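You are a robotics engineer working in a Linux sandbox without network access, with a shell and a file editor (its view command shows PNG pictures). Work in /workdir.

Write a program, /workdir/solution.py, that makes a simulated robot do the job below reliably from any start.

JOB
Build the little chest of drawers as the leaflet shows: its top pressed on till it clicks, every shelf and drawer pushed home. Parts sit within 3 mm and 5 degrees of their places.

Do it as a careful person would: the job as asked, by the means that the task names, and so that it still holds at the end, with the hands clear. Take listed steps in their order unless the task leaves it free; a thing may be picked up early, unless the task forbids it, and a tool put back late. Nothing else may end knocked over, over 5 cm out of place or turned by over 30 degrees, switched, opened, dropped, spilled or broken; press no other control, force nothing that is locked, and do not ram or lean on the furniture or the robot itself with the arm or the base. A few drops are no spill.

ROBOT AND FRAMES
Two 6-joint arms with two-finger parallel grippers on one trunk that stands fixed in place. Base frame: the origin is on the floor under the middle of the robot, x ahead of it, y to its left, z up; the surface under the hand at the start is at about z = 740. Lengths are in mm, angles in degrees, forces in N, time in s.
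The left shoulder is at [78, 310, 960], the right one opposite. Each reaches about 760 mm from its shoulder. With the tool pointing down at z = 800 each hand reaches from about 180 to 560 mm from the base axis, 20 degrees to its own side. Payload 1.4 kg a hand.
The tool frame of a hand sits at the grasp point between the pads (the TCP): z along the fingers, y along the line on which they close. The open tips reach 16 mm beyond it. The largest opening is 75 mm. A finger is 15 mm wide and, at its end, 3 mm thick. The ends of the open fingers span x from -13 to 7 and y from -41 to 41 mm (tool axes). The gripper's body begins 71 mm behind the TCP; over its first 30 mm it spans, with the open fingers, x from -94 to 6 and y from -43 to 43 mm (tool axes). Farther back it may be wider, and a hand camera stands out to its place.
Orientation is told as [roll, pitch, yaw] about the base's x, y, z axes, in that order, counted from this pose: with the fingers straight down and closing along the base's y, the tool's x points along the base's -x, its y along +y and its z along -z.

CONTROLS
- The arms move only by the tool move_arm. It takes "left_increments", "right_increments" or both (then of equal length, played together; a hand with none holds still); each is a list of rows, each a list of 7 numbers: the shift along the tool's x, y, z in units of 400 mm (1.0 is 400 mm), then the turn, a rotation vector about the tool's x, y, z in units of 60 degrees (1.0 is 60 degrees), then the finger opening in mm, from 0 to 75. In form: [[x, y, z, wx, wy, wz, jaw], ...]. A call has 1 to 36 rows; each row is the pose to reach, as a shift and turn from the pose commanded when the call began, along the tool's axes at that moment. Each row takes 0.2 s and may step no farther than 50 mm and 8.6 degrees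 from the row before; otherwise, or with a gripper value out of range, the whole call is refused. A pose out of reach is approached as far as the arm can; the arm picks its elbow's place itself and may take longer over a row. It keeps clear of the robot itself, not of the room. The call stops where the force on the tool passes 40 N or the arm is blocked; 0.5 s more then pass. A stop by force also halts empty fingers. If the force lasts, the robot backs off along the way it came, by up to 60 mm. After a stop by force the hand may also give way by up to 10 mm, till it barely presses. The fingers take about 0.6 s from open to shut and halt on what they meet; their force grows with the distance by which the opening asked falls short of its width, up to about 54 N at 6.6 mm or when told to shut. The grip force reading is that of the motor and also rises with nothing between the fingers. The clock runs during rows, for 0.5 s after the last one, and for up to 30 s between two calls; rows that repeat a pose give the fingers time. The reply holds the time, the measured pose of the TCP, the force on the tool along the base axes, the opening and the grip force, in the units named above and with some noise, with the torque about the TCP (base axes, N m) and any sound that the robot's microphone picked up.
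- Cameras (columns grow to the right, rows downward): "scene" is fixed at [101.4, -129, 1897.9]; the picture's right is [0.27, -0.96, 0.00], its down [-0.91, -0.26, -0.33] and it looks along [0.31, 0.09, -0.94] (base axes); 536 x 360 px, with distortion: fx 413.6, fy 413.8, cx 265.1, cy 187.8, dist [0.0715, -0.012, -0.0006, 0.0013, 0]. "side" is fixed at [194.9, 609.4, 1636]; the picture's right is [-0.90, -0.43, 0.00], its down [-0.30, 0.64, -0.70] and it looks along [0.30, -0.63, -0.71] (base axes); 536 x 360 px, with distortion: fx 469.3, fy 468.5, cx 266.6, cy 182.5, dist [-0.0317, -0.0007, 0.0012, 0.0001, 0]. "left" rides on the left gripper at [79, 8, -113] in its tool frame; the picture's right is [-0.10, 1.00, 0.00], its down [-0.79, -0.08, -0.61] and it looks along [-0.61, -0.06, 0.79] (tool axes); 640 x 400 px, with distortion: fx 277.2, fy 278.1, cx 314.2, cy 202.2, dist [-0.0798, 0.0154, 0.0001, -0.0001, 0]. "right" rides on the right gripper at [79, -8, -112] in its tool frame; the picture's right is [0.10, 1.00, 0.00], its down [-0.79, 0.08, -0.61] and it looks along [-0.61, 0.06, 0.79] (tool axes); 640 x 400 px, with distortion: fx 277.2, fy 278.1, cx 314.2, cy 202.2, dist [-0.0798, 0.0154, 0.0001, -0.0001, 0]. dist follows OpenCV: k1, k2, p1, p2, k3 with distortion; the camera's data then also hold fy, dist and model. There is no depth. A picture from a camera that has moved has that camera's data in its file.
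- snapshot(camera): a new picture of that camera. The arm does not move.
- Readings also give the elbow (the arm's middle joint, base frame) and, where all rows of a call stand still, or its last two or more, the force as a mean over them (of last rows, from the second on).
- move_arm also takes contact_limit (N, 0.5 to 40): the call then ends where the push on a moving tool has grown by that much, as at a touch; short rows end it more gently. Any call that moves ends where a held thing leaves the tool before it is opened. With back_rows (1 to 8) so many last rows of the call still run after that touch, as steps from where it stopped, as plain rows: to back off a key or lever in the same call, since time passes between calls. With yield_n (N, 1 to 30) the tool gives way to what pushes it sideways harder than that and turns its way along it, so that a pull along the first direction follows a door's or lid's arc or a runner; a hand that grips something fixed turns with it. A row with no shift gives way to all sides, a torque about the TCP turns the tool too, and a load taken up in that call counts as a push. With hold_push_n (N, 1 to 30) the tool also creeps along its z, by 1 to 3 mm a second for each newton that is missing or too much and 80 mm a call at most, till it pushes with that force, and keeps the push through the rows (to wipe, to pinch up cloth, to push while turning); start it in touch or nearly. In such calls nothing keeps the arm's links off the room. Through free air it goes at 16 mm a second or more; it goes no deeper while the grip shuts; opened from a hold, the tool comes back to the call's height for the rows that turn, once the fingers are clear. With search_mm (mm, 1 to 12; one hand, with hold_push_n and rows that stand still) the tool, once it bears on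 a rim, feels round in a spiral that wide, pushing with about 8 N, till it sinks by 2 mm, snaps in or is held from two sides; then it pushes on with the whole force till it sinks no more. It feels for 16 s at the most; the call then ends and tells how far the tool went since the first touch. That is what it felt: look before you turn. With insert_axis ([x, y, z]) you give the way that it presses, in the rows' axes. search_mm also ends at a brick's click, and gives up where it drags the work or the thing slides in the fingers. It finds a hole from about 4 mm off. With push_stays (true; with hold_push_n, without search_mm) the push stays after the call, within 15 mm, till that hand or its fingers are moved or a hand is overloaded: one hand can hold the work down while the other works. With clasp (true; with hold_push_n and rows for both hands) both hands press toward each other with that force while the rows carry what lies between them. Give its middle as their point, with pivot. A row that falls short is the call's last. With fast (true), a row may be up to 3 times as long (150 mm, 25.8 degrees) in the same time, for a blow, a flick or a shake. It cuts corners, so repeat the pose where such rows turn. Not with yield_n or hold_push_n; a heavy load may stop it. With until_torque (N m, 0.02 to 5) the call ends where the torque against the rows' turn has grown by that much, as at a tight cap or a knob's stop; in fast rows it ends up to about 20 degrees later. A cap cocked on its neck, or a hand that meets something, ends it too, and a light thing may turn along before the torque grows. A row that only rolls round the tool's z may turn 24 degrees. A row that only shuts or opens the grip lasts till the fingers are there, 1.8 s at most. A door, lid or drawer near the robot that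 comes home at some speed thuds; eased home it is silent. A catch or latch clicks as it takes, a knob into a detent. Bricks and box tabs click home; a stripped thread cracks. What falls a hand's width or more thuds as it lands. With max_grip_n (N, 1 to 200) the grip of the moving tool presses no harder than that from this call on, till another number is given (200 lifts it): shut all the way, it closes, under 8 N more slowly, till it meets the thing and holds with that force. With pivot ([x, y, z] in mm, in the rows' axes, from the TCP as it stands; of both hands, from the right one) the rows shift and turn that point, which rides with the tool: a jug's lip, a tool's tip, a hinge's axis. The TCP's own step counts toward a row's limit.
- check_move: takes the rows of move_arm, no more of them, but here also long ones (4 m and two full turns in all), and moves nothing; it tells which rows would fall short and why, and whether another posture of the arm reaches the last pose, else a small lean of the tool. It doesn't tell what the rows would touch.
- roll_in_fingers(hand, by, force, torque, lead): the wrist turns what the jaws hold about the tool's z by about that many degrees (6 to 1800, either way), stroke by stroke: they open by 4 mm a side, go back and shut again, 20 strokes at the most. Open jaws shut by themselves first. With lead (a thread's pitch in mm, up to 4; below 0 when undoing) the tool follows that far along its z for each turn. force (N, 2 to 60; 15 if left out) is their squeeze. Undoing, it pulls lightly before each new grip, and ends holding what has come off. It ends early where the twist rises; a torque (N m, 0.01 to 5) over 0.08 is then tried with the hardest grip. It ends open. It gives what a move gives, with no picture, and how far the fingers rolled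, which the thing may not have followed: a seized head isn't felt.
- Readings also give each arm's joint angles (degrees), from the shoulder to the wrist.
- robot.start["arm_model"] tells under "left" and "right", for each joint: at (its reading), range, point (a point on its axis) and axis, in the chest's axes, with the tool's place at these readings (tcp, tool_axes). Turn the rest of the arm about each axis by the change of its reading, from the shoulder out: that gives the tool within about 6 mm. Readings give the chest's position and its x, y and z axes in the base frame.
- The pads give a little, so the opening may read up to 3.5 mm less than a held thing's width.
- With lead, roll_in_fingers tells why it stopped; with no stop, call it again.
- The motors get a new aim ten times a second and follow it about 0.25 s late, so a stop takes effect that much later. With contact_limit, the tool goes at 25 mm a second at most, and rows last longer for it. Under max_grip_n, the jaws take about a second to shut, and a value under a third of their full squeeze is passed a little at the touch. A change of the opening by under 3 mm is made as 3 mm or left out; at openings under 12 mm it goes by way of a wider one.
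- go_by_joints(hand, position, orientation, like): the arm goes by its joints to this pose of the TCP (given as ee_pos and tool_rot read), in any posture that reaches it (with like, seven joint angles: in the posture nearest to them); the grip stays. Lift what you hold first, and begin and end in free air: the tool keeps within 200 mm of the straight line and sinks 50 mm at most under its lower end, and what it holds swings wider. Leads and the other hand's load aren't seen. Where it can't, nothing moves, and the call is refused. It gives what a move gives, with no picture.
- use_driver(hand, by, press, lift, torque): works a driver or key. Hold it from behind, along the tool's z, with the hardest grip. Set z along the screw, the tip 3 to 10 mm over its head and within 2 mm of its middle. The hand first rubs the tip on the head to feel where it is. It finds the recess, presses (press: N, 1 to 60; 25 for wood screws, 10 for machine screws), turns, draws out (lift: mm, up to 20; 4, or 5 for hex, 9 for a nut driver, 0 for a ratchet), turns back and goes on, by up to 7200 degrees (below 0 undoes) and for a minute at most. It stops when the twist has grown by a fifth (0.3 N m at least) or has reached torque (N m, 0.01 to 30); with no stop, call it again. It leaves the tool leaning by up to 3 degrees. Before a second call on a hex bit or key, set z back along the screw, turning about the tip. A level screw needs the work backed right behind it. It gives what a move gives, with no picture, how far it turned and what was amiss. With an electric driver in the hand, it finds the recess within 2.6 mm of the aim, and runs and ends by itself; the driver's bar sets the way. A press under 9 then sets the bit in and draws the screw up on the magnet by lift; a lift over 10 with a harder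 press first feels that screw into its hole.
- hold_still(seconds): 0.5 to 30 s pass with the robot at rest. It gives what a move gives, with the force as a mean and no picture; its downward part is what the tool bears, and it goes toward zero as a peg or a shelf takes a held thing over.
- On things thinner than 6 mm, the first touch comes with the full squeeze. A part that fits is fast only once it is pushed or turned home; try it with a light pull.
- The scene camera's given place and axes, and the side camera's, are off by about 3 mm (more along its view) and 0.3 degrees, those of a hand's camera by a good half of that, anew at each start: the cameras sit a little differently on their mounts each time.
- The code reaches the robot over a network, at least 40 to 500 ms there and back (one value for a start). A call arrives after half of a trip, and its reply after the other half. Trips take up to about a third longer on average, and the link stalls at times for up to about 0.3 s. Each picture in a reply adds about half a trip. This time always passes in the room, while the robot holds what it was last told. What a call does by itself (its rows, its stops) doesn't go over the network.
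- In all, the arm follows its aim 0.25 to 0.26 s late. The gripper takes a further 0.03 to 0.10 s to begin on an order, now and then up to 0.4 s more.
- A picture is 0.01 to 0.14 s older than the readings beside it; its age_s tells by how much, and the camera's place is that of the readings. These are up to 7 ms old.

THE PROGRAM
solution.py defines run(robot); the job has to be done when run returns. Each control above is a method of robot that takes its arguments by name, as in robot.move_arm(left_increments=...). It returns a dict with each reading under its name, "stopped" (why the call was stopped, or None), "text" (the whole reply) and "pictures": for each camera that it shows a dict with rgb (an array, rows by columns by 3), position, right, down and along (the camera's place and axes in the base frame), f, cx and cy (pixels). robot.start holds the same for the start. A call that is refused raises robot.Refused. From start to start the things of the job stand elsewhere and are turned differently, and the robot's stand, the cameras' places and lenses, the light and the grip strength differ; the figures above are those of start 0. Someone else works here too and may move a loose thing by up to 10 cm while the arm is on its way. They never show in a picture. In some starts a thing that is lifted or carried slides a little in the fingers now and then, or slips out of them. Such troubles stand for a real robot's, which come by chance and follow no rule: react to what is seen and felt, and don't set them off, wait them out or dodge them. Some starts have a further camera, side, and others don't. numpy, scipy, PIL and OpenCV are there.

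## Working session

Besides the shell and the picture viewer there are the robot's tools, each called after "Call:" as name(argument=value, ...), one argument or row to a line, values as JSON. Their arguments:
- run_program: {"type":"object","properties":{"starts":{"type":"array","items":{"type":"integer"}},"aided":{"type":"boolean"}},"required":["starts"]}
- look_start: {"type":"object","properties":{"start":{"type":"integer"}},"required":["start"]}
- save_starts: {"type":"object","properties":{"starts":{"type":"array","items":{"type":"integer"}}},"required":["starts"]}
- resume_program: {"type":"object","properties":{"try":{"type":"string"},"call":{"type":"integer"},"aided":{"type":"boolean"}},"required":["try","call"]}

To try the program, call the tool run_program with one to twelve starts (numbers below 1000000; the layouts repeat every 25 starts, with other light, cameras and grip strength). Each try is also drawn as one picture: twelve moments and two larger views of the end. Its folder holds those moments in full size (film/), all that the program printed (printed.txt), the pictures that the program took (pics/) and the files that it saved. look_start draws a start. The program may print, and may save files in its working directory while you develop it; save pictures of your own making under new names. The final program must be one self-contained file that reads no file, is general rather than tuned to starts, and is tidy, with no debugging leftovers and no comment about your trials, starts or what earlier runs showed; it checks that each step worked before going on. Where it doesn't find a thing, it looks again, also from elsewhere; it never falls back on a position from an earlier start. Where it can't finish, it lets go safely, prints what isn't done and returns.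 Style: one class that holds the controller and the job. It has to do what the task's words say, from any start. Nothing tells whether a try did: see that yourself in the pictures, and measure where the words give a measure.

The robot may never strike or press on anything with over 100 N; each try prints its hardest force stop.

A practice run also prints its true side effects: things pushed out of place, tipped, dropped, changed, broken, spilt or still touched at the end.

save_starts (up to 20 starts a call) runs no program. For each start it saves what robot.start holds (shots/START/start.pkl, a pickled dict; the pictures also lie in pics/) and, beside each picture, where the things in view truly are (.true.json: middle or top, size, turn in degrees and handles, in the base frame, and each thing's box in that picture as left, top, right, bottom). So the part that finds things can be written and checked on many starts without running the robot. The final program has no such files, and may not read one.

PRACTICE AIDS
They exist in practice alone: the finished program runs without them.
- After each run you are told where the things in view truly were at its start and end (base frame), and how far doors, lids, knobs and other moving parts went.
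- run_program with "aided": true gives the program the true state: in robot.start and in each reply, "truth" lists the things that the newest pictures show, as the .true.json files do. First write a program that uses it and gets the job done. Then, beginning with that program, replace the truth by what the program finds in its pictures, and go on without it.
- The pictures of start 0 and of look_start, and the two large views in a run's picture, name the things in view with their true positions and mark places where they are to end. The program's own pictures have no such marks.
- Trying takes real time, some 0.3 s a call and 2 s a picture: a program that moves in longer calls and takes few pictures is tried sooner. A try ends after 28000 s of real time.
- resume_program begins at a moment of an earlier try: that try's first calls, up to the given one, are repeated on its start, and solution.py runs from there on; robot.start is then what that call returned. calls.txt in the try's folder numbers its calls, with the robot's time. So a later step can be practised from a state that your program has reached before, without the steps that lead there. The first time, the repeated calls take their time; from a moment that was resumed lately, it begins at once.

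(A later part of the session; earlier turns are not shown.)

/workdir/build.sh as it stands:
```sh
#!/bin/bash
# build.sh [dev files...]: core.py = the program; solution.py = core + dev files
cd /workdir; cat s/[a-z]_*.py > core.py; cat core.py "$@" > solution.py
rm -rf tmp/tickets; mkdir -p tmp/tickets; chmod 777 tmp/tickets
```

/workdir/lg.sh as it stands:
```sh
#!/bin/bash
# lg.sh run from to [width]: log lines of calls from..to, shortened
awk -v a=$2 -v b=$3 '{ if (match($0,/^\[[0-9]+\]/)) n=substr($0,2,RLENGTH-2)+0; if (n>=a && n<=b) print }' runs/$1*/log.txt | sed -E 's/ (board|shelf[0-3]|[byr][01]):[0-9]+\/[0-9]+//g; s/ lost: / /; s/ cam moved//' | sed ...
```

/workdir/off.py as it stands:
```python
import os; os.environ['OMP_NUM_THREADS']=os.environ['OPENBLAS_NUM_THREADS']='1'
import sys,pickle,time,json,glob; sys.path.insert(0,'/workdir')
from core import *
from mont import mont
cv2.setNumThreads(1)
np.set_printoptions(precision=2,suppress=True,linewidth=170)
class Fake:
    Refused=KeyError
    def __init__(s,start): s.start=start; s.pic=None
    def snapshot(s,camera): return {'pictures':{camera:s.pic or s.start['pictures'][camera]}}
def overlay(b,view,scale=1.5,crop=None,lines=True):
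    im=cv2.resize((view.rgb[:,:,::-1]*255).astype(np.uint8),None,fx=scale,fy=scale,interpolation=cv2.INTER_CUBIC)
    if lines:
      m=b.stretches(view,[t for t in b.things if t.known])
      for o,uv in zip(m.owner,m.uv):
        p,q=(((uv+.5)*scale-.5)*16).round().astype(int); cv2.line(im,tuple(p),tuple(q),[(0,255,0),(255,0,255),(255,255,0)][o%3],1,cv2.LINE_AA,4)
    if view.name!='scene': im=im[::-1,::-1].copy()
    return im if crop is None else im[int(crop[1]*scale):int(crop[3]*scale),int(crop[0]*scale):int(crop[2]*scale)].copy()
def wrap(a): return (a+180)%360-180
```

Call:
run_program(
  starts=[2284,2285,2286,2287,2288,2289,2290,2291,2292,2293,2294,2295],
  aided=true,
)

```text
start 2284: the program ran to its end; ended at 2664 s after 1068 calls; force stops 0; side effects: none; picture: runs/052_start2284/film.png
truly, at the start (base frame, mm): chest side middle [506.0, 278.0, 833.0], turned -90.0 degrees; chest divider middle [500.0, 234.0, 833.0], turned -90.0 degrees; chest side middle [506.0, 190.0, 833.0], turned -90.0 degrees; chest back panel middle [500.0, 317.0, 820.0], turned 0.0 degrees; chest shelf middle [325.0, 300.0, 761.0], turned -90.0 degrees; chest shelf middle [325.0, 214.0, 761.0], turned -90.0 degrees; chest shelf middle [325.0, 128.0, 761.0], turned -90.0 degrees; chest shelf middle [325.0, 42.0, 761.0], turned -90.0 degrees; blue screw drawer middle [299.0, -419.0, 768.0], turned 93.0 degrees; blue screw drawer middle [492.0, -260.0, 768.0], turned -90.0 degrees; yellow screw drawer middle [324.0, -179.0, 768.0], turned 42.0 degrees; yellow screw drawer middle [384.0, -530.0, 768.0], turned -47.0 degrees; red screw drawer middle [493.0, -345.0, 768.0], turned -90.0 degrees; red screw drawer middle [322.0, -336.0, 768.0],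 turned 93.0 degrees; chest top middle [495.0, 77.0, 771.0], turned 0.0 degrees; chest parts board middle [415.0, -100.0, 755.0], turned -90.0 degrees
truly, at the end (base frame, mm): chest side middle [534.0, -41.0, 835.0], turned -134.0 degrees; chest divider middle [484.0, -85.0, 835.0], turned -134.0 degrees; chest side middle [442.0, -137.0, 835.0], turned -134.0 degrees; chest back panel middle [528.0, -128.0, 838.0], turned -134.0 degrees; chest shelf middle [507.0, -62.0, 861.0], turned -134.0 degrees; chest shelf middle [462.0, -109.0, 861.0], turned -134.0 degrees; chest shelf middle [507.0, -62.0, 815.0], turned -134.0 degrees; chest shelf middle [462.0, -109.0, 815.0], turned -134.0 degrees; blue screw drawer middle [503.0, -57.0, 792.0], turned -134.0 degrees; blue screw drawer middle [456.0, -105.0, 792.0], turned -134.0 degrees; yellow screw drawer middle [456.0, -105.0, 837.0], turned -134.0 degrees; yellow screw drawer middle [502.0, -57.0, 837.0], turned -134.0 degrees; red screw drawer middle [456.0, -105.0, 883.0], turned -134.0 degrees; red screw drawer middle [503.0, -57.0, 883.0], turned -134.0 degrees; chest top middle [483.0, -85.0, 926.0], turned 46.0 degrees; hinge box middle [310.0, -735.0, 748.0], turned -6.0 degrees

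start 2285: the program ran to its end; ended at 2705 s after 1049 calls; force stops 0; side effects: none; picture: runs/052_start2285/film.png
truly, at the start (base frame, mm): chest side middle [506.0, 328.0, 833.0], turned -90.0 degrees; chest divider middle [500.0, 284.0, 833.0], turned -90.0 degrees; chest side middle [506.0, 240.0, 833.0], turned -90.0 degrees; chest back panel middle [500.0, 367.0, 820.0], turned 0.0 degrees; chest shelf middle [325.0, 350.0, 761.0], turned -90.0 degrees; chest shelf middle [325.0, 264.0, 761.0], turned -90.0 degrees; chest shelf middle [325.0, 178.0, 761.0], turned -90.0 degrees; chest shelf middle [325.0, 92.0, 761.0], turned -90.0 degrees; blue screw drawer middle [344.0, -460.0, 768.0], turned 33.0 degrees; blue screw drawer middle [492.0, -210.0, 768.0], turned -90.0 degrees; yellow screw drawer middle [319.0, -163.0, 768.0], turned 17.0 degrees; yellow screw drawer middle [564.0, -418.0, 768.0], turned -41.0 degrees; red screw drawer middle [493.0, -295.0, 768.0], turned -90.0 degrees; red screw drawer middle [323.0, -295.0, 768.0], turned -102.0 degrees; chest top middle [495.0, 127.0, 771.0], turned 0.0 degrees; chest plinth middle [480.0, -60.0, 761.0], turned -90.0 degrees
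truly, at the end (base frame, mm): chest side middle [560.0, -27.0, 835.0], turned -141.0 degrees; chest divider middle [505.0, -64.0, 835.0], turned -141.0 degrees; chest side middle [458.0, -110.0, 835.0], turned -141.0 degrees; chest back panel middle [545.0, -112.0, 838.0], turned -141.0 degrees; chest shelf middle [531.0, -44.0, 861.0], turned -141.0 degrees; chest shelf middle [481.0, -85.0, 861.0], turned -141.0 degrees; chest shelf middle [531.0, -44.0, 815.0], turned -141.0 degrees; chest shelf middle [480.0, -85.0, 815.0], turned -141.0 degrees; blue screw drawer middle [476.0, -80.0, 792.0], turned -141.0 degrees; blue screw drawer middle [528.0, -38.0, 792.0], turned -141.0 degrees; yellow screw drawer middle [527.0, -39.0, 837.0], turned -141.0 degrees; yellow screw drawer middle [476.0, -80.0, 837.0], turned -141.0 degrees; red screw drawer middle [527.0, -39.0, 883.0], turned -141.0 degrees; red screw drawer middle [476.0, -80.0, 883.0], turned -141.0 degrees; chest top middle [505.0, -64.0, 926.0], turned 39.0 degrees; hinge box middle [310.0, -685.0, 748.0], turned -6.0 degrees

start 2286: the program ran to its end; ended at 2150 s after 912 calls; force stops 0; side effects: none; picture: runs/052_start2286/film.png
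truly, at the start (base frame, mm): chest side middle [556.0, 278.0, 833.0], turned -90.0 degrees; chest divider middle [550.0, 234.0, 833.0], turned -90.0 degrees; chest side middle [556.0, 190.0, 833.0], turned -90.0 degrees; chest back panel middle [550.0, 317.0, 820.0], turned 0.0 degrees; chest shelf middle [375.0, 300.0, 761.0], turned -90.0 degrees; chest shelf middle [375.0, 214.0, 761.0], turned -90.0 degrees; chest shelf middle [375.0, 128.0, 761.0], turned -90.0 degrees; chest shelf middle [375.0, 42.0, 761.0], turned -90.0 degrees; blue screw drawer middle [364.0, -351.0, 768.0], turned 71.0 degrees; blue screw drawer middle [542.0, -260.0, 768.0], turned -90.0 degrees; yellow screw drawer middle [371.0, -157.0, 768.0], turned 37.0 degrees; yellow screw drawer middle [515.0, -454.0, 768.0], turned -153.0 degrees; red screw drawer middle [543.0, -345.0, 768.0], turned -90.0 degrees; red screw drawer middle [352.0, -512.0, 768.0], turned 93.0 degrees; chest top middle [545.0, 77.0, 771.0], turned 0.0 degrees; hinge box middle [360.0, -735.0, 748.0], turned -6.0 degrees
truly, at the end (base frame, mm): chest side middle [587.0, -23.0, 835.0], turned -136.0 degrees; chest divider middle [536.0, -65.0, 835.0], turned -136.0 degrees; chest side middle [493.0, -115.0, 835.0], turned -136.0 degrees; chest back panel middle [580.0, -109.0, 838.0], turned -136.0 degrees; chest shelf middle [560.0, -43.0, 861.0], turned -136.0 degrees; chest shelf middle [513.0, -89.0, 861.0], turned -136.0 degrees; chest shelf middle [560.0, -43.0, 815.0], turned -136.0 degrees; chest shelf middle [513.0, -89.0, 815.0], turned -136.0 degrees; blue screw drawer middle [509.0, -84.0, 792.0], turned -136.0 degrees; blue screw drawer middle [556.0, -37.0, 792.0], turned -135.0 degrees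; yellow screw drawer middle [555.0, -38.0, 837.0], turned -136.0 degrees; yellow screw drawer middle [509.0, -84.0, 837.0], turned -136.0 degrees; red screw drawer middle [556.0, -37.0, 883.0], turned -136.0 degrees; red screw drawer middle [509.0, -84.0, 883.0], turned -136.0 degrees; chest top middle [536.0, -65.0, 926.0], turned 44.0 degrees; hinge box middle [360.0, -735.0, 748.0], turned -6.0 degrees

start 2287: the program ran to its end; ended at 2129 s after 909 calls; force stops 0; side effects: none; picture: runs/052_start2287/film.png
truly, at the start (base frame, mm): chest side middle [556.0, 178.0, 833.0], turned -90.0 degrees; chest divider middle [550.0, 134.0, 833.0], turned -90.0 degrees; chest side middle [556.0, 90.0, 833.0], turned -90.0 degrees; chest back panel middle [550.0, 217.0, 820.0], turned 0.0 degrees; chest shelf middle [375.0, 200.0, 761.0], turned -90.0 degrees; chest shelf middle [375.0, 114.0, 761.0], turned -90.0 degrees; chest shelf middle [375.0, 28.0, 761.0], turned -90.0 degrees; chest shelf middle [375.0, -58.0, 761.0], turned -90.0 degrees; blue screw drawer middle [344.0, -581.0, 768.0], turned 76.0 degrees; blue screw drawer middle [542.0, -360.0, 768.0], turned -90.0 degrees; yellow screw drawer middle [339.0, -188.0, 768.0], turned 42.0 degrees; yellow screw drawer middle [551.0, -605.0, 768.0], turned -106.0 degrees; red screw drawer middle [543.0, -445.0, 768.0], turned -90.0 degrees; red screw drawer middle [320.0, -386.0, 768.0], turned 31.0 degrees; chest top middle [556.0, -30.0, 771.0], turned -170.0 degrees; chest parts board middle [465.0, -200.0, 755.0], turned -90.0 degrees
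truly, at the end (base frame, mm): chest side middle [584.0, -114.0, 835.0], turned -134.0 degrees; chest divider middle [534.0, -157.0, 835.0], turned -135.0 degrees; chest side middle [492.0, -208.0, 835.0], turned -134.0 degrees; chest back panel middle [579.0, -200.0, 838.0], turned -134.0 degrees; chest shelf middle [558.0, -134.0, 861.0], turned -135.0 degrees; chest shelf middle [512.0, -181.0, 861.0], turned -135.0 degrees; chest shelf middle [558.0, -134.0, 815.0], turned -134.0 degrees; chest shelf middle [512.0, -181.0, 815.0], turned -135.0 degrees; blue screw drawer middle [553.0, -129.0, 792.0], turned -134.0 degrees; blue screw drawer middle [507.0, -176.0, 792.0], turned -134.0 degrees; yellow screw drawer middle [553.0, -129.0, 837.0], turned -134.0 degrees; yellow screw drawer middle [507.0, -177.0, 837.0], turned -134.0 degrees; red screw drawer middle [554.0, -129.0, 883.0], turned -134.0 degrees; red screw drawer middle [507.0, -177.0, 883.0], turned -134.0 degrees; chest top middle [534.0, -157.0, 926.0], turned -134.0 degrees

start 2288: the program ran to its end; ended at 1093 s after 326 calls; force stops 0; side effects: none; picture: runs/052_start2288/film.png
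truly, at the start (base frame, mm): chest side middle [556.0, 178.0, 833.0], turned -90.0 degrees; chest divider middle [550.0, 134.0, 833.0], turned -90.0 degrees; chest side middle [556.0, 90.0, 833.0], turned -90.0 degrees; chest back panel middle [550.0, 217.0, 820.0], turned 0.0 degrees; chest shelf middle [375.0, 200.0, 761.0], turned -90.0 degrees; chest shelf middle [375.0, 114.0, 761.0], turned -90.0 degrees; chest shelf middle [375.0, 28.0, 761.0], turned -90.0 degrees; chest shelf middle [375.0, -58.0, 761.0], turned -90.0 degrees; blue screw drawer middle [323.0, -558.0, 768.0], turned -141.0 degrees; blue screw drawer middle [542.0, -360.0, 768.0], turned -90.0 degrees; yellow screw drawer middle [353.0, -193.0, 768.0], turned 49.0 degrees; yellow screw drawer middle [554.0, -606.0, 768.0], turned -21.0 degrees; red screw drawer middle [543.0, -445.0, 768.0], turned -90.0 degrees; red screw drawer middle [383.0, -445.0, 768.0], turned -90.0 degrees; chest top middle [545.0, -23.0, 771.0], turned 0.0 degrees; chest parts board middle [465.0, -200.0, 755.0], turned -90.0 degrees
truly, at the end (base frame, mm): chest side middle [556.0, 178.0, 833.0], turned -90.0 degrees; chest divider middle [504.0, -168.0, 847.0], turned -137.0 degrees; chest side middle [484.0, -202.0, 835.0], turned -134.0 degrees; chest back panel middle [550.0, 217.0, 820.0], turned 0.0 degrees; chest shelf middle [375.0, 200.0, 761.0], turned -90.0 degrees; chest shelf middle [375.0, 114.0, 761.0], turned -90.0 degrees; chest shelf middle [375.0, 28.0, 761.0], turned -90.0 degrees; chest shelf middle [374.0, -58.0, 761.0], turned -90.0 degrees; blue screw drawer middle [323.0, -558.0, 768.0], turned -141.0 degrees; blue screw drawer middle [543.0, -360.0, 768.0], turned -90.0 degrees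; yellow screw drawer middle [353.0, -193.0, 768.0], turned 49.0 degrees; yellow screw drawer middle [554.0, -606.0, 768.0], turned -21.0 degrees; red screw drawer middle [543.0, -445.0, 768.0], turned -90.0 degrees; red screw drawer middle [383.0, -445.0, 768.0], turned -90.0 degrees; chest top middle [372.0, -10.0, 786.0], turned 3.0 degrees
Not done: stand the divider, and all that follows.

start 2289: the program ran to its end; ended at 2408 s after 953 calls; force stops 1, the hardest at 40 N; side effects: none; picture: runs/052_start2289/film.png
truly, at the start (base frame, mm): chest side middle [556.0, 178.0, 833.0], turned -90.0 degrees; chest divider middle [550.0, 134.0, 833.0], turned -90.0 degrees; chest side middle [556.0, 90.0, 833.0], turned -90.0 degrees; chest back panel middle [550.0, 217.0, 820.0], turned 0.0 degrees; chest shelf middle [375.0, 200.0, 761.0], turned -90.0 degrees; chest shelf middle [375.0, 114.0, 761.0], turned -90.0 degrees; chest shelf middle [375.0, 28.0, 761.0], turned -90.0 degrees; chest shelf middle [375.0, -58.0, 761.0], turned -90.0 degrees; blue screw drawer middle [389.0, -576.0, 768.0], turned -69.0 degrees; blue screw drawer middle [355.0, -179.0, 768.0], turned -6.0 degrees; yellow screw drawer middle [364.0, -337.0, 768.0], turned 170.0 degrees; yellow screw drawer middle [542.0, -560.0, 768.0], turned -36.0 degrees; red screw drawer middle [556.0, -363.0, 768.0], turned 61.0 degrees; red screw drawer middle [383.0, -445.0, 768.0], turned -90.0 degrees; chest top middle [545.0, -23.0, 771.0], turned 0.0 degrees; chest parts board middle [465.0, -200.0, 755.0], turned -90.0 degrees
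truly, at the end (base frame, mm): chest side middle [584.0, -97.0, 835.0], turned -127.0 degrees; chest divider middle [540.0, -146.0, 835.0], turned -127.0 degrees; chest side middle [505.0, -202.0, 835.0], turned -127.0 degrees; chest back panel middle [589.0, -184.0, 838.0], turned -127.0 degrees; chest shelf middle [561.0, -121.0, 861.0], turned -127.0 degrees; chest shelf middle [521.0, -172.0, 861.0], turned -127.0 degrees; chest shelf middle [560.0, -120.0, 815.0], turned -127.0 degrees; chest shelf middle [521.0, -173.0, 815.0], turned -127.0 degrees; blue screw drawer middle [515.0, -169.0, 792.0], turned -127.0 degrees; blue screw drawer middle [555.0, -116.0, 792.0], turned -127.0 degrees; yellow screw drawer middle [515.0, -169.0, 837.0], turned -127.0 degrees; yellow screw drawer middle [555.0, -117.0, 837.0], turned -127.0 degrees; red screw drawer middle [515.0, -169.0, 883.0], turned -127.0 degrees; red screw drawer middle [555.0, -117.0, 883.0], turned -127.0 degrees; chest top middle [540.0, -146.0, 926.0], turned 53.0 degrees

start 2290: the program ran to its end; ended at 2543 s after 1036 calls; force stops 0; side effects: none; picture: runs/052_start2290/film.png
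truly, at the start (base frame, mm): chest side middle [556.0, 178.0, 833.0], turned -90.0 degrees; chest divider middle [550.0, 134.0, 833.0], turned -90.0 degrees; chest side middle [556.0, 90.0, 833.0], turned -90.0 degrees; chest back panel middle [550.0, 217.0, 820.0], turned 0.0 degrees; chest shelf middle [375.0, 200.0, 761.0], turned -90.0 degrees; chest shelf middle [375.0, 114.0, 761.0], turned -90.0 degrees; chest shelf middle [375.0, 28.0, 761.0], turned -90.0 degrees; chest shelf middle [375.0, -58.0, 761.0], turned -90.0 degrees; blue screw drawer middle [380.0, -626.0, 768.0], turned -91.0 degrees; blue screw drawer middle [542.0, -360.0, 768.0], turned -90.0 degrees; yellow screw drawer middle [346.0, -199.0, 768.0], turned -42.0 degrees; yellow screw drawer middle [618.0, -600.0, 768.0], turned 26.0 degrees; red screw drawer middle [543.0, -445.0, 768.0], turned -90.0 degrees; red screw drawer middle [337.0, -388.0, 768.0], turned 64.0 degrees; chest top middle [545.0, -23.0, 771.0], turned 0.0 degrees; chest parts board middle [465.0, -200.0, 755.0], turned -90.0 degrees
truly, at the end (base frame, mm): chest side middle [599.0, -125.0, 835.0], turned -136.0 degrees; chest divider middle [547.0, -166.0, 835.0], turned -136.0 degrees; chest side middle [504.0, -216.0, 835.0], turned -136.0 degrees; chest back panel middle [591.0, -211.0, 838.0], turned -136.0 degrees; chest shelf middle [571.0, -144.0, 861.0], turned -136.0 degrees; chest shelf middle [524.0, -189.0, 861.0], turned -136.0 degrees; chest shelf middle [571.0, -144.0, 815.0], turned -136.0 degrees; chest shelf middle [524.0, -190.0, 815.0], turned -136.0 degrees; blue screw drawer middle [519.0, -185.0, 792.0], turned -136.0 degrees; blue screw drawer middle [567.0, -139.0, 792.0], turned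 -136.0 degrees; yellow screw drawer middle [519.0, -185.0, 837.0], turned -136.0 degrees; yellow screw drawer middle [566.0, -139.0, 837.0], turned -136.0 degrees; red screw drawer middle [519.0, -185.0, 883.0], turned -136.0 degrees; red screw drawer middle [567.0, -139.0, 883.0], turned -136.0 degrees; chest top middle [547.0, -166.0, 926.0], turned 44.0 degrees

start 2291: the program ran to its end; ended at 2743 s after 1013 calls; force stops 0; side effects: none; picture: runs/052_start2291/film.png
truly, at the start (base frame, mm): chest side middle [556.0, 228.0, 833.0], turned -90.0 degrees; chest divider middle [550.0, 184.0, 833.0], turned -90.0 degrees; chest side middle [556.0, 140.0, 833.0], turned -90.0 degrees; chest back panel middle [550.0, 267.0, 820.0], turned 0.0 degrees; chest shelf middle [375.0, 250.0, 761.0], turned -90.0 degrees; chest shelf middle [375.0, 164.0, 761.0], turned -90.0 degrees; chest shelf middle [375.0, 78.0, 761.0], turned -90.0 degrees; chest shelf middle [375.0, -8.0, 761.0], turned -90.0 degrees; blue screw drawer middle [332.0, -493.0, 768.0], turned -69.0 degrees; blue screw drawer middle [542.0, -310.0, 768.0], turned -90.0 degrees; yellow screw drawer middle [336.0, -170.0, 768.0], turned -114.0 degrees; yellow screw drawer middle [564.0, -546.0, 768.0], turned 167.0 degrees; red screw drawer middle [543.0, -395.0, 768.0], turned -90.0 degrees; red screw drawer middle [395.0, -323.0, 768.0], turned 57.0 degrees; chest top middle [545.0, 27.0, 771.0], turned 0.0 degrees; chest parts board middle [465.0, -150.0, 755.0], turned -90.0 degrees
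truly, at the end (base frame, mm): chest side middle [584.0, -107.0, 835.0], turned -138.0 degrees; chest divider middle [531.0, -146.0, 835.0], turned 42.0 degrees; chest side middle [486.0, -195.0, 835.0], turned -138.0 degrees; chest back panel middle [573.0, -192.0, 838.0], turned -138.0 degrees; chest shelf middle [556.0, -126.0, 861.0], turned -138.0 degrees; chest shelf middle [508.0, -169.0, 861.0], turned -138.0 degrees; chest shelf middle [556.0, -125.0, 815.0], turned -138.0 degrees; chest shelf middle [507.0, -169.0, 815.0], turned -138.0 degrees; blue screw drawer middle [552.0, -119.0, 792.0], turned -138.0 degrees; blue screw drawer middle [503.0, -164.0, 792.0], turned -138.0 degrees; yellow screw drawer middle [503.0, -164.0, 837.0], turned -138.0 degrees; yellow screw drawer middle [552.0, -120.0, 837.0], turned -138.0 degrees; red screw drawer middle [503.0, -164.0, 883.0], turned -138.0 degrees; red screw drawer middle [552.0, -120.0, 883.0], turned -138.0 degrees; chest top middle [531.0, -146.0, 926.0], turned 42.0 degrees

start 2292: the program ran to its end; ended at 2234 s after 848 calls; force stops 0; side effects: none; picture: runs/052_start2292/film.png
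truly, at the start (base frame, mm): chest side middle [556.0, 178.0, 833.0], turned -90.0 degrees; chest divider middle [550.0, 134.0, 833.0], turned -90.0 degrees; chest side middle [556.0, 90.0, 833.0], turned -90.0 degrees; chest back panel middle [550.0, 217.0, 820.0], turned 0.0 degrees; chest shelf middle [375.0, 200.0, 761.0], turned -90.0 degrees; chest shelf middle [375.0, 114.0, 761.0], turned -90.0 degrees; chest shelf middle [375.0, 28.0, 761.0], turned -90.0 degrees; chest shelf middle [375.0, -58.0, 761.0], turned -90.0 degrees; blue screw drawer middle [570.0, -529.0, 768.0], turned -94.0 degrees; blue screw drawer middle [520.0, -403.0, 768.0], turned -31.0 degrees; yellow screw drawer middle [373.0, -190.0, 768.0], turned 39.0 degrees; yellow screw drawer middle [389.0, -619.0, 768.0], turned 76.0 degrees; red screw drawer middle [374.0, -364.0, 768.0], turned 93.0 degrees; red screw drawer middle [383.0, -445.0, 768.0], turned -90.0 degrees; chest top middle [545.0, -23.0, 771.0], turned 0.0 degrees; chest parts board middle [465.0, -200.0, 755.0], turned -90.0 degrees
truly, at the end (base frame, mm): chest side middle [584.0, -111.0, 835.0], turned -136.0 degrees; chest divider middle [531.0, -152.0, 835.0], turned -137.0 degrees; chest side middle [488.0, -202.0, 835.0], turned -137.0 degrees; chest back panel middle [575.0, -197.0, 838.0], turned -136.0 degrees; chest shelf middle [555.0, -129.0, 861.0], turned -136.0 degrees; chest shelf middle [508.0, -175.0, 861.0], turned -136.0 degrees; chest shelf middle [556.0, -130.0, 815.0], turned -137.0 degrees; chest shelf middle [508.0, -175.0, 815.0], turned -137.0 degrees; blue screw drawer middle [552.0, -125.0, 792.0], turned -136.0 degrees; blue screw drawer middle [503.0, -171.0, 792.0], turned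 -136.0 degrees; yellow screw drawer middle [503.0, -171.0, 837.0], turned -136.0 degrees; yellow screw drawer middle [551.0, -125.0, 837.0], turned -136.0 degrees; red screw drawer middle [504.0, -171.0, 883.0], turned -136.0 degrees; red screw drawer middle [552.0, -126.0, 883.0], turned -136.0 degrees; chest top middle [531.0, -152.0, 926.0], turned 44.0 degrees

start 2293: the program ran to its end; ended at 596 s after 181 calls; force stops 1, the hardest at 40 N; side effects: none; picture: runs/052_start2293/film.png
truly, at the start (base frame, mm): chest side middle [506.0, 328.0, 833.0], turned -90.0 degrees; chest divider middle [500.0, 284.0, 833.0], turned -90.0 degrees; chest side middle [506.0, 240.0, 833.0], turned -90.0 degrees; chest back panel middle [500.0, 367.0, 820.0], turned 0.0 degrees; chest shelf middle [325.0, 350.0, 761.0], turned -90.0 degrees; chest shelf middle [325.0, 264.0, 761.0], turned -90.0 degrees; chest shelf middle [325.0, 178.0, 761.0], turned -90.0 degrees; chest shelf middle [325.0, 92.0, 761.0], turned -90.0 degrees; blue screw drawer middle [341.0, -430.0, 768.0], turned 9.0 degrees; blue screw drawer middle [493.0, -210.0, 768.0], turned -90.0 degrees; yellow screw drawer middle [278.0, -188.0, 768.0], turned 146.0 degrees; yellow screw drawer middle [538.0, -417.0, 768.0], turned 17.0 degrees; red screw drawer middle [493.0, -295.0, 768.0], turned -90.0 degrees; red screw drawer middle [238.0, -366.0, 766.0], turned -4.0 degrees; chest top middle [495.0, 127.0, 771.0], turned 0.0 degrees; hinge box middle [310.0, -685.0, 748.0], turned -6.0 degrees
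truly, at the end (base frame, mm): chest side middle [506.0, 328.0, 833.0], turned -90.0 degrees; chest divider middle [500.0, 284.0, 833.0], turned -90.0 degrees; chest side middle [519.0, 135.0, 755.0], turned 103.0 degrees; chest back panel middle [500.0, 367.0, 820.0], turned 0.0 degrees; chest shelf middle [325.0, 350.0, 761.0], turned -90.0 degrees; chest shelf middle [325.0, 264.0, 761.0], turned -90.0 degrees; chest shelf middle [325.0, 178.0, 761.0], turned -90.0 degrees; chest shelf middle [325.0, 92.0, 761.0], turned -90.0 degrees; blue screw drawer middle [341.0, -430.0, 768.0], turned 9.0 degrees; blue screw drawer middle [493.0, -210.0, 768.0], turned -90.0 degrees; yellow screw drawer middle [278.0, -188.0, 768.0], turned 146.0 degrees; yellow screw drawer middle [538.0, -417.0, 768.0], turned 17.0 degrees; red screw drawer middle [493.0, -295.0, 768.0], turned -90.0 degrees; red screw drawer middle [238.0, -366.0, 766.0], turned -4.0 degrees; chest top middle [324.0, 137.0, 786.0], turned 0.0 degrees; hinge box middle [310.0, -685.0, 748.0], turned -6.0 degrees
Not done: stand the right side, and all that follows.

start 2294: the program ran to its end; ended at 2614 s after 990 calls; force stops 0; side effects: none; picture: runs/052_start2294/film.png
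truly, at the start (base frame, mm): chest side middle [506.0, 278.0, 833.0], turned -90.0 degrees; chest divider middle [500.0, 234.0, 833.0], turned -90.0 degrees; chest side middle [506.0, 190.0, 833.0], turned -90.0 degrees; chest back panel middle [500.0, 317.0, 820.0], turned 0.0 degrees; chest shelf middle [325.0, 300.0, 761.0], turned -90.0 degrees; chest shelf middle [325.0, 214.0, 761.0], turned -90.0 degrees; chest shelf middle [325.0, 128.0, 761.0], turned -90.0 degrees; chest shelf middle [325.0, 42.0, 761.0], turned -90.0 degrees; blue screw drawer middle [288.0, -147.0, 768.0], turned -172.0 degrees; blue screw drawer middle [480.0, -249.0, 768.0], turned -78.0 degrees; yellow screw drawer middle [332.0, -260.0, 768.0], turned -90.0 degrees; yellow screw drawer middle [496.0, -455.0, 768.0], turned -157.0 degrees; red screw drawer middle [349.0, -506.0, 768.0], turned -9.0 degrees; red screw drawer middle [354.0, -363.0, 768.0], turned -68.0 degrees; chest top middle [495.0, 77.0, 771.0], turned 0.0 degrees; chest parts board middle [415.0, -100.0, 755.0], turned -90.0 degrees
truly, at the end (base frame, mm): chest side middle [545.0, -55.0, 835.0], turned -134.0 degrees; chest divider middle [495.0, -99.0, 835.0], turned -134.0 degrees; chest side middle [454.0, -151.0, 835.0], turned -134.0 degrees; chest back panel middle [541.0, -142.0, 838.0], turned -134.0 degrees; chest shelf middle [519.0, -76.0, 861.0], turned -134.0 degrees; chest shelf middle [474.0, -124.0, 861.0], turned -134.0 degrees; chest shelf middle [519.0, -76.0, 815.0], turned -134.0 degrees; chest shelf middle [474.0, -123.0, 815.0], turned -134.0 degrees; blue screw drawer middle [514.0, -71.0, 792.0], turned -134.0 degrees; blue screw drawer middle [468.0, -119.0, 792.0], turned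 -134.0 degrees; yellow screw drawer middle [468.0, -119.0, 837.0], turned -134.0 degrees; yellow screw drawer middle [514.0, -71.0, 837.0], turned -134.0 degrees; red screw drawer middle [514.0, -71.0, 883.0], turned -134.0 degrees; red screw drawer middle [468.0, -119.0, 883.0], turned -134.0 degrees; chest top middle [495.0, -99.0, 926.0], turned 46.0 degrees; hinge box middle [310.0, -735.0, 748.0], turned -6.0 degrees

start 2295: the program ran to its end; ended at 1870 s after 875 calls; force stops 0; side effects: none; picture: runs/052_start2295/film.png
truly, at the start (base frame, mm): chest side middle [556.0, 178.0, 833.0], turned -90.0 degrees; chest divider middle [550.0, 134.0, 833.0], turned -90.0 degrees; chest side middle [556.0, 90.0, 833.0], turned -90.0 degrees; chest back panel middle [550.0, 217.0, 820.0], turned 0.0 degrees; chest shelf middle [375.0, 200.0, 761.0], turned -90.0 degrees; chest shelf middle [375.0, 114.0, 761.0], turned -90.0 degrees; chest shelf middle [375.0, 28.0, 761.0], turned -90.0 degrees; chest shelf middle [375.0, -58.0, 761.0], turned -90.0 degrees; blue screw drawer middle [384.0, -563.0, 768.0], turned -23.0 degrees; blue screw drawer middle [350.0, -291.0, 768.0], turned -159.0 degrees; yellow screw drawer middle [349.0, -150.0, 768.0], turned 103.0 degrees; yellow screw drawer middle [560.0, -579.0, 768.0], turned 73.0 degrees; red screw drawer middle [581.0, -410.0, 768.0], turned -107.0 degrees; red screw drawer middle [383.0, -445.0, 768.0], turned -90.0 degrees; chest top middle [545.0, -23.0, 771.0], turned 0.0 degrees; chest parts board middle [465.0, -200.0, 755.0], turned -90.0 degrees
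truly, at the end (base frame, mm): chest side middle [584.0, -130.0, 835.0], turned -141.0 degrees; chest divider middle [529.0, -167.0, 835.0], turned -141.0 degrees; chest side middle [482.0, -213.0, 835.0], turned -141.0 degrees; chest back panel middle [569.0, -215.0, 838.0], turned -141.0 degrees; chest shelf middle [555.0, -147.0, 861.0], turned -141.0 degrees; chest shelf middle [504.0, -189.0, 861.0], turned -141.0 degrees; chest shelf middle [555.0, -147.0, 815.0], turned -141.0 degrees; chest shelf middle [504.0, -189.0, 815.0], turned -141.0 degrees; blue screw drawer middle [500.0, -183.0, 792.0], turned -141.0 degrees; blue screw drawer middle [552.0, -141.0, 792.0], turned -141.0 degrees; yellow screw drawer middle [500.0, -183.0, 837.0], turned -141.0 degrees; yellow screw drawer middle [552.0, -141.0, 837.0], turned -141.0 degrees; red screw drawer middle [500.0, -183.0, 883.0], turned -141.0 degrees; red screw drawer middle [552.0, -141.0, 883.0], turned -141.0 degrees; chest top middle [529.0, -167.0, 926.0], turned 39.0 degrees
```

```bash
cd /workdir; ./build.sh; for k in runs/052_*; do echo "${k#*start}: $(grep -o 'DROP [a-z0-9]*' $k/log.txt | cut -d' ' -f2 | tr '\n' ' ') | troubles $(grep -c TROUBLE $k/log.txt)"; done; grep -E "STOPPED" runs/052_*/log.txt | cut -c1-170
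```

```text
2284: right right divid r1  | troubles 5
2285: divid divid b0 b1 y0 y1  | troubles 6
2286: y0 y0 y1  | troubles 5
2287: shelf0 y1 r0  | troubles 3
2288: top top top divid  | troubles 5
2289: shelf0 b1 r1  | troubles 6
2290: top top top  | troubles 7
2291: top divid shelf0 shelf1 b1  | troubles 5
2292: top r1  | troubles 2
2293: top right right  | troubles 9
2294: divid left b0  | troubles 4
2295: left shelf1  | troubles 2
runs/052_start2284/log.txt:[399] STOPPED left stopped in row 3 (left hand): the held thing left the tool; the commanded pose is now the measured one
runs/052_start2286/log.txt:[234] STOPPED right stopped in row 11 (right hand): the arm was blocked; the commanded pose is now the measured one
runs/052_start2286/log.txt:[235] STOPPED right stopped in row 12 (right hand): the arm was blocked; the commanded pose is now the measured one
runs/052_start2286/log.txt:[236] STOPPED right stopped in row 13 (right hand): the arm was blocked; the commanded pose is now the measured one
runs/052_start2286/log.txt:[237] STOPPED right stopped in row 14 (right hand): the arm was blocked; the commanded pose is now the measured one
runs/052_start2289/log.txt:[259] STOPPED right stopped in row 12 (right hand): the arm was blocked; the commanded pose is now the measured one
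runs/052_start2289/log.txt:[449] STOPPED left stopped in row 8 (left hand): the force on the tool passed its limit at 40 N (the readings are from after the stop); the com
runs/052_start2290/log.txt:[288] STOPPED right stopped in row 5 (right hand): the held thing left the tool; the commanded pose is now the measured one
runs/052_start2290/log.txt:[318] STOPPED right stopped in row 3 (right hand): the held thing left the tool; the commanded pose is now the measured one
runs/052_start2290/log.txt:[850] STOPPED right stopped in row 5 (right hand): the held thing left the tool; the commanded pose is now the measured one
runs/052_start2290/log.txt:[941] STOPPED right stopped in row 7 (right hand): the held thing left the tool; the commanded pose is now the measured one
runs/052_start2293/log.txt:[132] STOPPED left stopped in row 4 (left hand): the force on the tool passed its limit at 40 N (the readings are from after the stop); the com
```

```bash
cd /workdir && for k in 2288 2293; do echo == $k; grep -E "TROUBLE|HUNT|DROP|grip |SETDOWN|HANDOVER|STOPPED" runs/052_start$k/log.txt | awk '/DROP (right|divid)/{f=1} f' | cut -c1-165 | head -42; done
```

```text
== 2288
[198] DROP divid [523.9, -146.0, 874.2] [-0.1, 0.0, 1.0]
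[200] TROUBLE stand the divider the divider slipped
[205] HUNT divid 2 [626.3, -194.1, 816.7] 86.89 up [-0.3, 3.9, -9.2] 4s
[205] HUNT divid 2 [625.6, -193.1, 818.6] 83.56 up [-1.6, 4.0, -9.0] 4s
[205] HUNT divid 2 [625.8, -193.2, 818.5] 82.77 up [-1.5, 4.0, -9.0] 4s
[226] HUNT divid 5 [521.9, -232.5, 986.5] -4.21 up [-4.4, -0.6, 8.9] 10s
[226] HUNT divid 5 [511.9, -229.6, 994.6] -7.55 up [-4.8, -0.7, 8.8] 10s
[226] HUNT divid 5 [479.0, -234.1, 974.8] 156.78 up [-1.6, 0.9, -9.8] 10s
[248] HUNT divid 6 [510.4, -165.9, 990.1] -138.01 up [-0.9, -2.7, -9.6] 12s
[248] HUNT divid 6 [521.6, -161.4, 983.6] 6.77 up [-8.9, 1.2, -4.3] 12s
[248] HUNT divid 6 [526.9, -171.6, 982.8] -5.31 up [-9.5, -2.0, 2.4] 11s
[261] HUNT divid 2 [628.3, -188.6, 811.7] 84.92 up [-1.5, 3.9, -9.1] 4s
[261] HUNT divid 2 [629.8, -191.0, 808.7] 80.87 up [-2.8, 3.9, -8.8] 4s
[261] HUNT divid 2 [627.4, -195.5, 813.4] 82.97 up [-1.6, 3.9, -9.0] 4s
[279] HUNT divid 4 [633.7, -180.3, 815.7] -43.49 up [-8.5, -4.3, -3.0] 7s
[279] HUNT divid 4 [497.3, -150.5, 832.0] -47.79 up [-9.9, 0.2, 1.1] 7s
[279] HUNT divid 4 [638.5, -152.7, 808.9] -38.26 up [-8.4, -4.7, -2.8] 7s
[295] HUNT divid 3 [629.6, -275.1, 814.9] -92.66 up [-0.1, -4.7, -8.8] 5s
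[295] HUNT divid 3 [629.5, -283.0, 814.0] -88.46 up [-1.2, -4.7, -8.7] 6s
[295] HUNT divid 3 [627.6, -317.5, 814.6] -94.43 up [0.6, -4.7, -8.8] 6s
[317] HUNT divid 6 [597.9, -276.4, 801.1] -67.53 up [-3.3, -7.9, -5.1] 11s
[317] HUNT divid 6 [492.1, -198.1, 990.7] -133.12 up [-1.9, 2.9, 9.4] 11s
[317] HUNT divid 6 [467.7, -213.7, 998.1] -13.15 up [-2.3, 0.3, -9.7] 12s
[323] grip r divid w 64 0.40 [0.0, 0.0, -21.0] [-0.0, -0.0, 1.0] at [581.5, -284.6, 836.2] -71.55 up [-0.4, -0.6, -0.7]
[325] TROUBLE stand the divider the divider is not where it was
== 2293
[97] DROP right [503.1, 73.4, 878.1] [-0.0, 0.0, 1.0]
[99] TROUBLE stand the right side the right side slipped
[107] HUNT right 3 [568.2, 146.5, 766.9] -34.65 up [-0.7, -9.9, 1.2] 7s
[107] HUNT right 3 [568.2, 146.4, 767.0] -34.51 up [-0.8, -9.9, 1.3] 6s
[107] HUNT right 3 [568.0, 146.3, 767.3] -34.27 up [-0.7, -9.9, 1.3] 6s
[113] grip l right w 64 0.40 [-3.1, -9.3, -11.0] [0.4, 0.9, -0.0] at [528.2, 99.9, 759.9] -34.79 up [-0.1, -1.0, 0.1]
[123] TROUBLE stand the right side the fingers missed the right side
[124] grip l right w 64 0.40 [-3.1, -9.3, -11.0] [0.4, 0.9, -0.0] at [528.3, 100.0, 759.8] -34.77 up [-0.1, -1.0, 0.1]
[126] TROUBLE stand the right side the right side is not where it was
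[126] grip l right w 12 0.40 [-46.9, -3.1, 63.4] [0.8, 0.4, 0.4] at [560.3, 92.0, 759.6] -19.98 up [-0.1, -1.0, 0.1]
[132] STOPPED left stopped in row 4 (left hand): the force on the tool passed its limit at 40 N (the readings are from after the stop); the commanded pose is now the
[132] TROUBLE stand the right side the left arm was stopped
[134] grip r right w 12 0.40 [-46.3, -4.1, 14.7] [0.7, 0.6, 0.4] at [560.3, 91.8, 759.6] -20.07 up [-0.1, -1.0, 0.1]
[145] HANDOVER r right
[146] DROP right [523.4, 87.8, 856.9] [-0.6, -0.8, -0.1]
[148] TROUBLE stand the right side the right side slipped
[157] HUNT right 4 [513.9, 135.4, 755.8] -9.34 up [0.0, -10.0, 0.1] 8s
[157] HUNT right 4 [513.8, 135.8, 756.5] -9.44 up [-0.0, -10.0, 0.0] 8s
[157] HUNT right 4 [513.7, 135.8, 756.6] -9.30 up [-0.1, -10.0, 0.1] 7s
[168] TROUBLE stand the right side no hand can get at the right side
[174] TROUBLE stand the right side no hand can get at the right side
[180] TROUBLE stand the right side no hand can get at the right side
```

```bash
cd /workdir && ./lg.sh 052_start2289 425 456 180 | grep -v -E "route|settle" | head -50; python view.py 052_start2288 2 1 226n 248n 279n 317n
```

```text
[426] jaw l 74 73.50 0.00
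[426]   offset shelf2 [-56.8, 0.1, 1.1]
[428] look l  0.6 0.07 plint:34/83 top:13/88 right:31/70 divid:38/59 left:8/80 0.1s
[429] look r  0.2 0.05 plint:8/93 top:107/60 right:50/69 divid:7/87 left:2/62 0.1s
[429]   support shelf2 0.60
[429]   offset shelf2 [-56.5, 0.2, -0.2]
[431] look l  1.3 0.40 plint:44/67 top:35/39 right:46/60 divid:43/53 left:73/61 back:2/8 0.1s
[433]   touch -38.0 [-35.8, -0.8, 8.1] seen -56.6
[434] look r  0.3 0.08 plint:8/89 top:108/62 right:50/71 divid:7/89 left:2/61 0.1s
[434]   touch -38.2 [-36.0, -1.1, 8.2] seen -38.5
[435]   touch -19.0 [-16.6, -2.3, 9.0] seen -38.5
[436] look r  0.1 0.03 plint:8/92 top:107/63 right:50/69 divid:7/86 left:2/59 0.1s
[436]   touch -19.0 [-16.6, -2.4, 9.0] seen -19.0
[437]   touch -1.3 [-0.0, 0.3, 5.8] seen -19.0
[438] look r  0.1 0.02 plint:8/87 top:107/66 right:50/71 divid:7/87 left:2/59 0.1s
[438]   touch -1.3 [-0.1, 0.2, 5.9] seen -1.3
[439]   touch 3.2 [3.2, -0.2, -1.0] seen -1.3
[440] look r  0.1 0.02 plint:7/85 top:106/65 right:52/70 divid:6/88 left:2/59 0.1s
[440]   touch 2.8 [2.7, 0.1, -1.0] seen 3.2
[442] look l  1.1 0.09 plint:52/57 top:33/52 right:46/57 divid:44/54 left:90/64 back:6/3 0.1s
[443] look r  0.1 0.01 plint:12/87 top:107/63 right:51/69 divid:13/68 left:7/83 0.1s
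[443]   support shelf2 0.62
[443] PUSHED shelf2 14 [1.5, 0.0, 0.1] chest moved 0.8 0.0
[443] CHECKPOINT s11 real 996 wait 693 cpu 130
[443] STEP slide a wood shelf in
[443] grip l shelf3 w 60 1 [-55.0, 0.0, 13.0] [0.5, 0.0, -0.8] at [378.1, 194.8, 757.6] -0.06 up [-0.0, 0.0, 1.0]
[446] look l  0.4 0.11 plint:25/71 top:69/53 right:20/43 divid:50/48 left:12/87 back:6/95 0.1s
[448] look l  0.5 0.04 plint:23/56 top:60/43 right:14/22 divid:51/50 left:11/89 back:7/18 0.1s
[449] STOPPED left stopped in row 8 (left hand): the force on the tool passed its limit at 40 N (the readings are from after the stop); the commanded pose is now the measured one
[449] TEXT ['stopped in row 8 (left hand): the force on the tool passed its limit at 40 N (the readings are from after the stop); the commanded pose is now the measured one']
[449] TROUBLE slide a wood shelf in the left arm was stopped
[452] grip l shelf3 w 60 1 [-55.0, 0.0, 13.0] [0.4, 0.0, -0.9] at [378.1, 194.9, 757.6] -0.02 up [-0.0, 0.0, 1.0]
[454] look l  0.4 0.07 plint:24/67 top:65/50 right:16/38 divid:54/47 left:11/91 back:7/95 0.1s
[456] look l  0.6 0.07 plint:19/66 top:23/30 right:9/21 divid:57/50 left:10/89 back:6/82 0.1s
```

View /workdir/tmp/a.png

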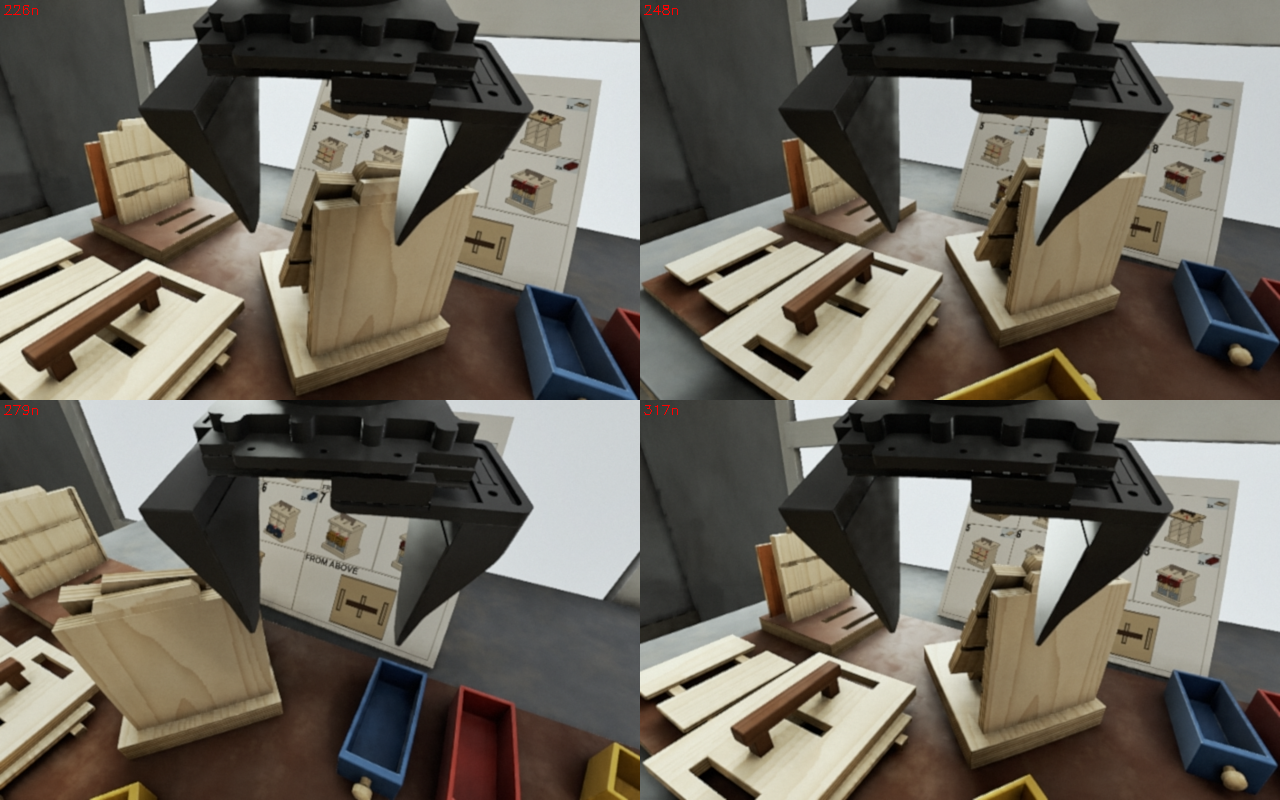

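```bash
cd /workdir && sed -n '/^def all_grips/,/^def [a-z_]*(.*):$/p' s/a_geometry.py; sed -n '/^def backed_off/,/^$/p' s/*.py; cat tmp/ck.py | head -20; ls runs/052_start2293 | grep ck_
```

```text
def all_grips(kind, slants=(0,)):
    """The usual grips for moving a part, and pinches at these slants from all sides from which the hand has room."""
    found = list(MOVING_GRIPS.get(kind, []))
    for (axis, width, opening, past, points), angle in product(PINCHES[kind], slants):
        turned, slant = {"x": at(yaw=90), "y": at(), "z": at(roll=90)}[axis], about((0, 0, 7), roll=angle)
        opening = min(opening + abs(angle) / 5, 75)
        swept = apply(slant, np.vstack([hand_points(opening) - (0, 0, way) for way in (0, 15)]))
        tools = [at(*point) @ turned @ tool_at(0, 0, 0, yaw, lean) @ at(z=past - 16)
                 for point in points for yaw in (0, 180) for lean in range(-180, 180, 15)]
        roomy = [tool for tool in tools if outside(SHAPES[kind], apply(tool, swept)).min() > 1.5]
        found += grips(opening, width, roomy, .4, slant)
    return found


def backed_off(kind, tools, way):
    """Gripping poses, drawn back: upward where the fingers reach down beside a lying part, else along the fingers."""
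    reaching_down = (np.abs(tools[..., 2, 1]) < .3) & (tools[..., 2, 2] < -.6) & (tools[..., 2, 3] < 840)
    upward = reaching_down & (kind in FACE_HEIGHT)
    return np.where(upward[..., None, None], at(z=way) @ tools, tools @ at(z=-way))

import sys; sys.path.insert(0,'/workdir')
from off import *
def ck(run,name):
    f=sorted(glob.glob(f'/workdir/runs/{run}/ck_{name}_*.pkl'))[-1]
    b=ChestBuilder.__new__(ChestBuilder); b.__dict__.update(pickle.load(open(f,'rb')))
    for t in b.things: t.shape=SHAPES[t.kind]
    return b
def show(b,kinds=None):
    for t in b.things:
        if not kinds or t.kind in kinds: T=b.place(t); print(t.kind,t.known,t.fallen,T[:3,3].round(1),round(heading(T),1),T[2,:3].round(2))
ck_end_181.pkl
ck_s1_35.pkl
ck_s2_75.pkl
ck_s3_88.pkl
ck_s4_180.pkl
```

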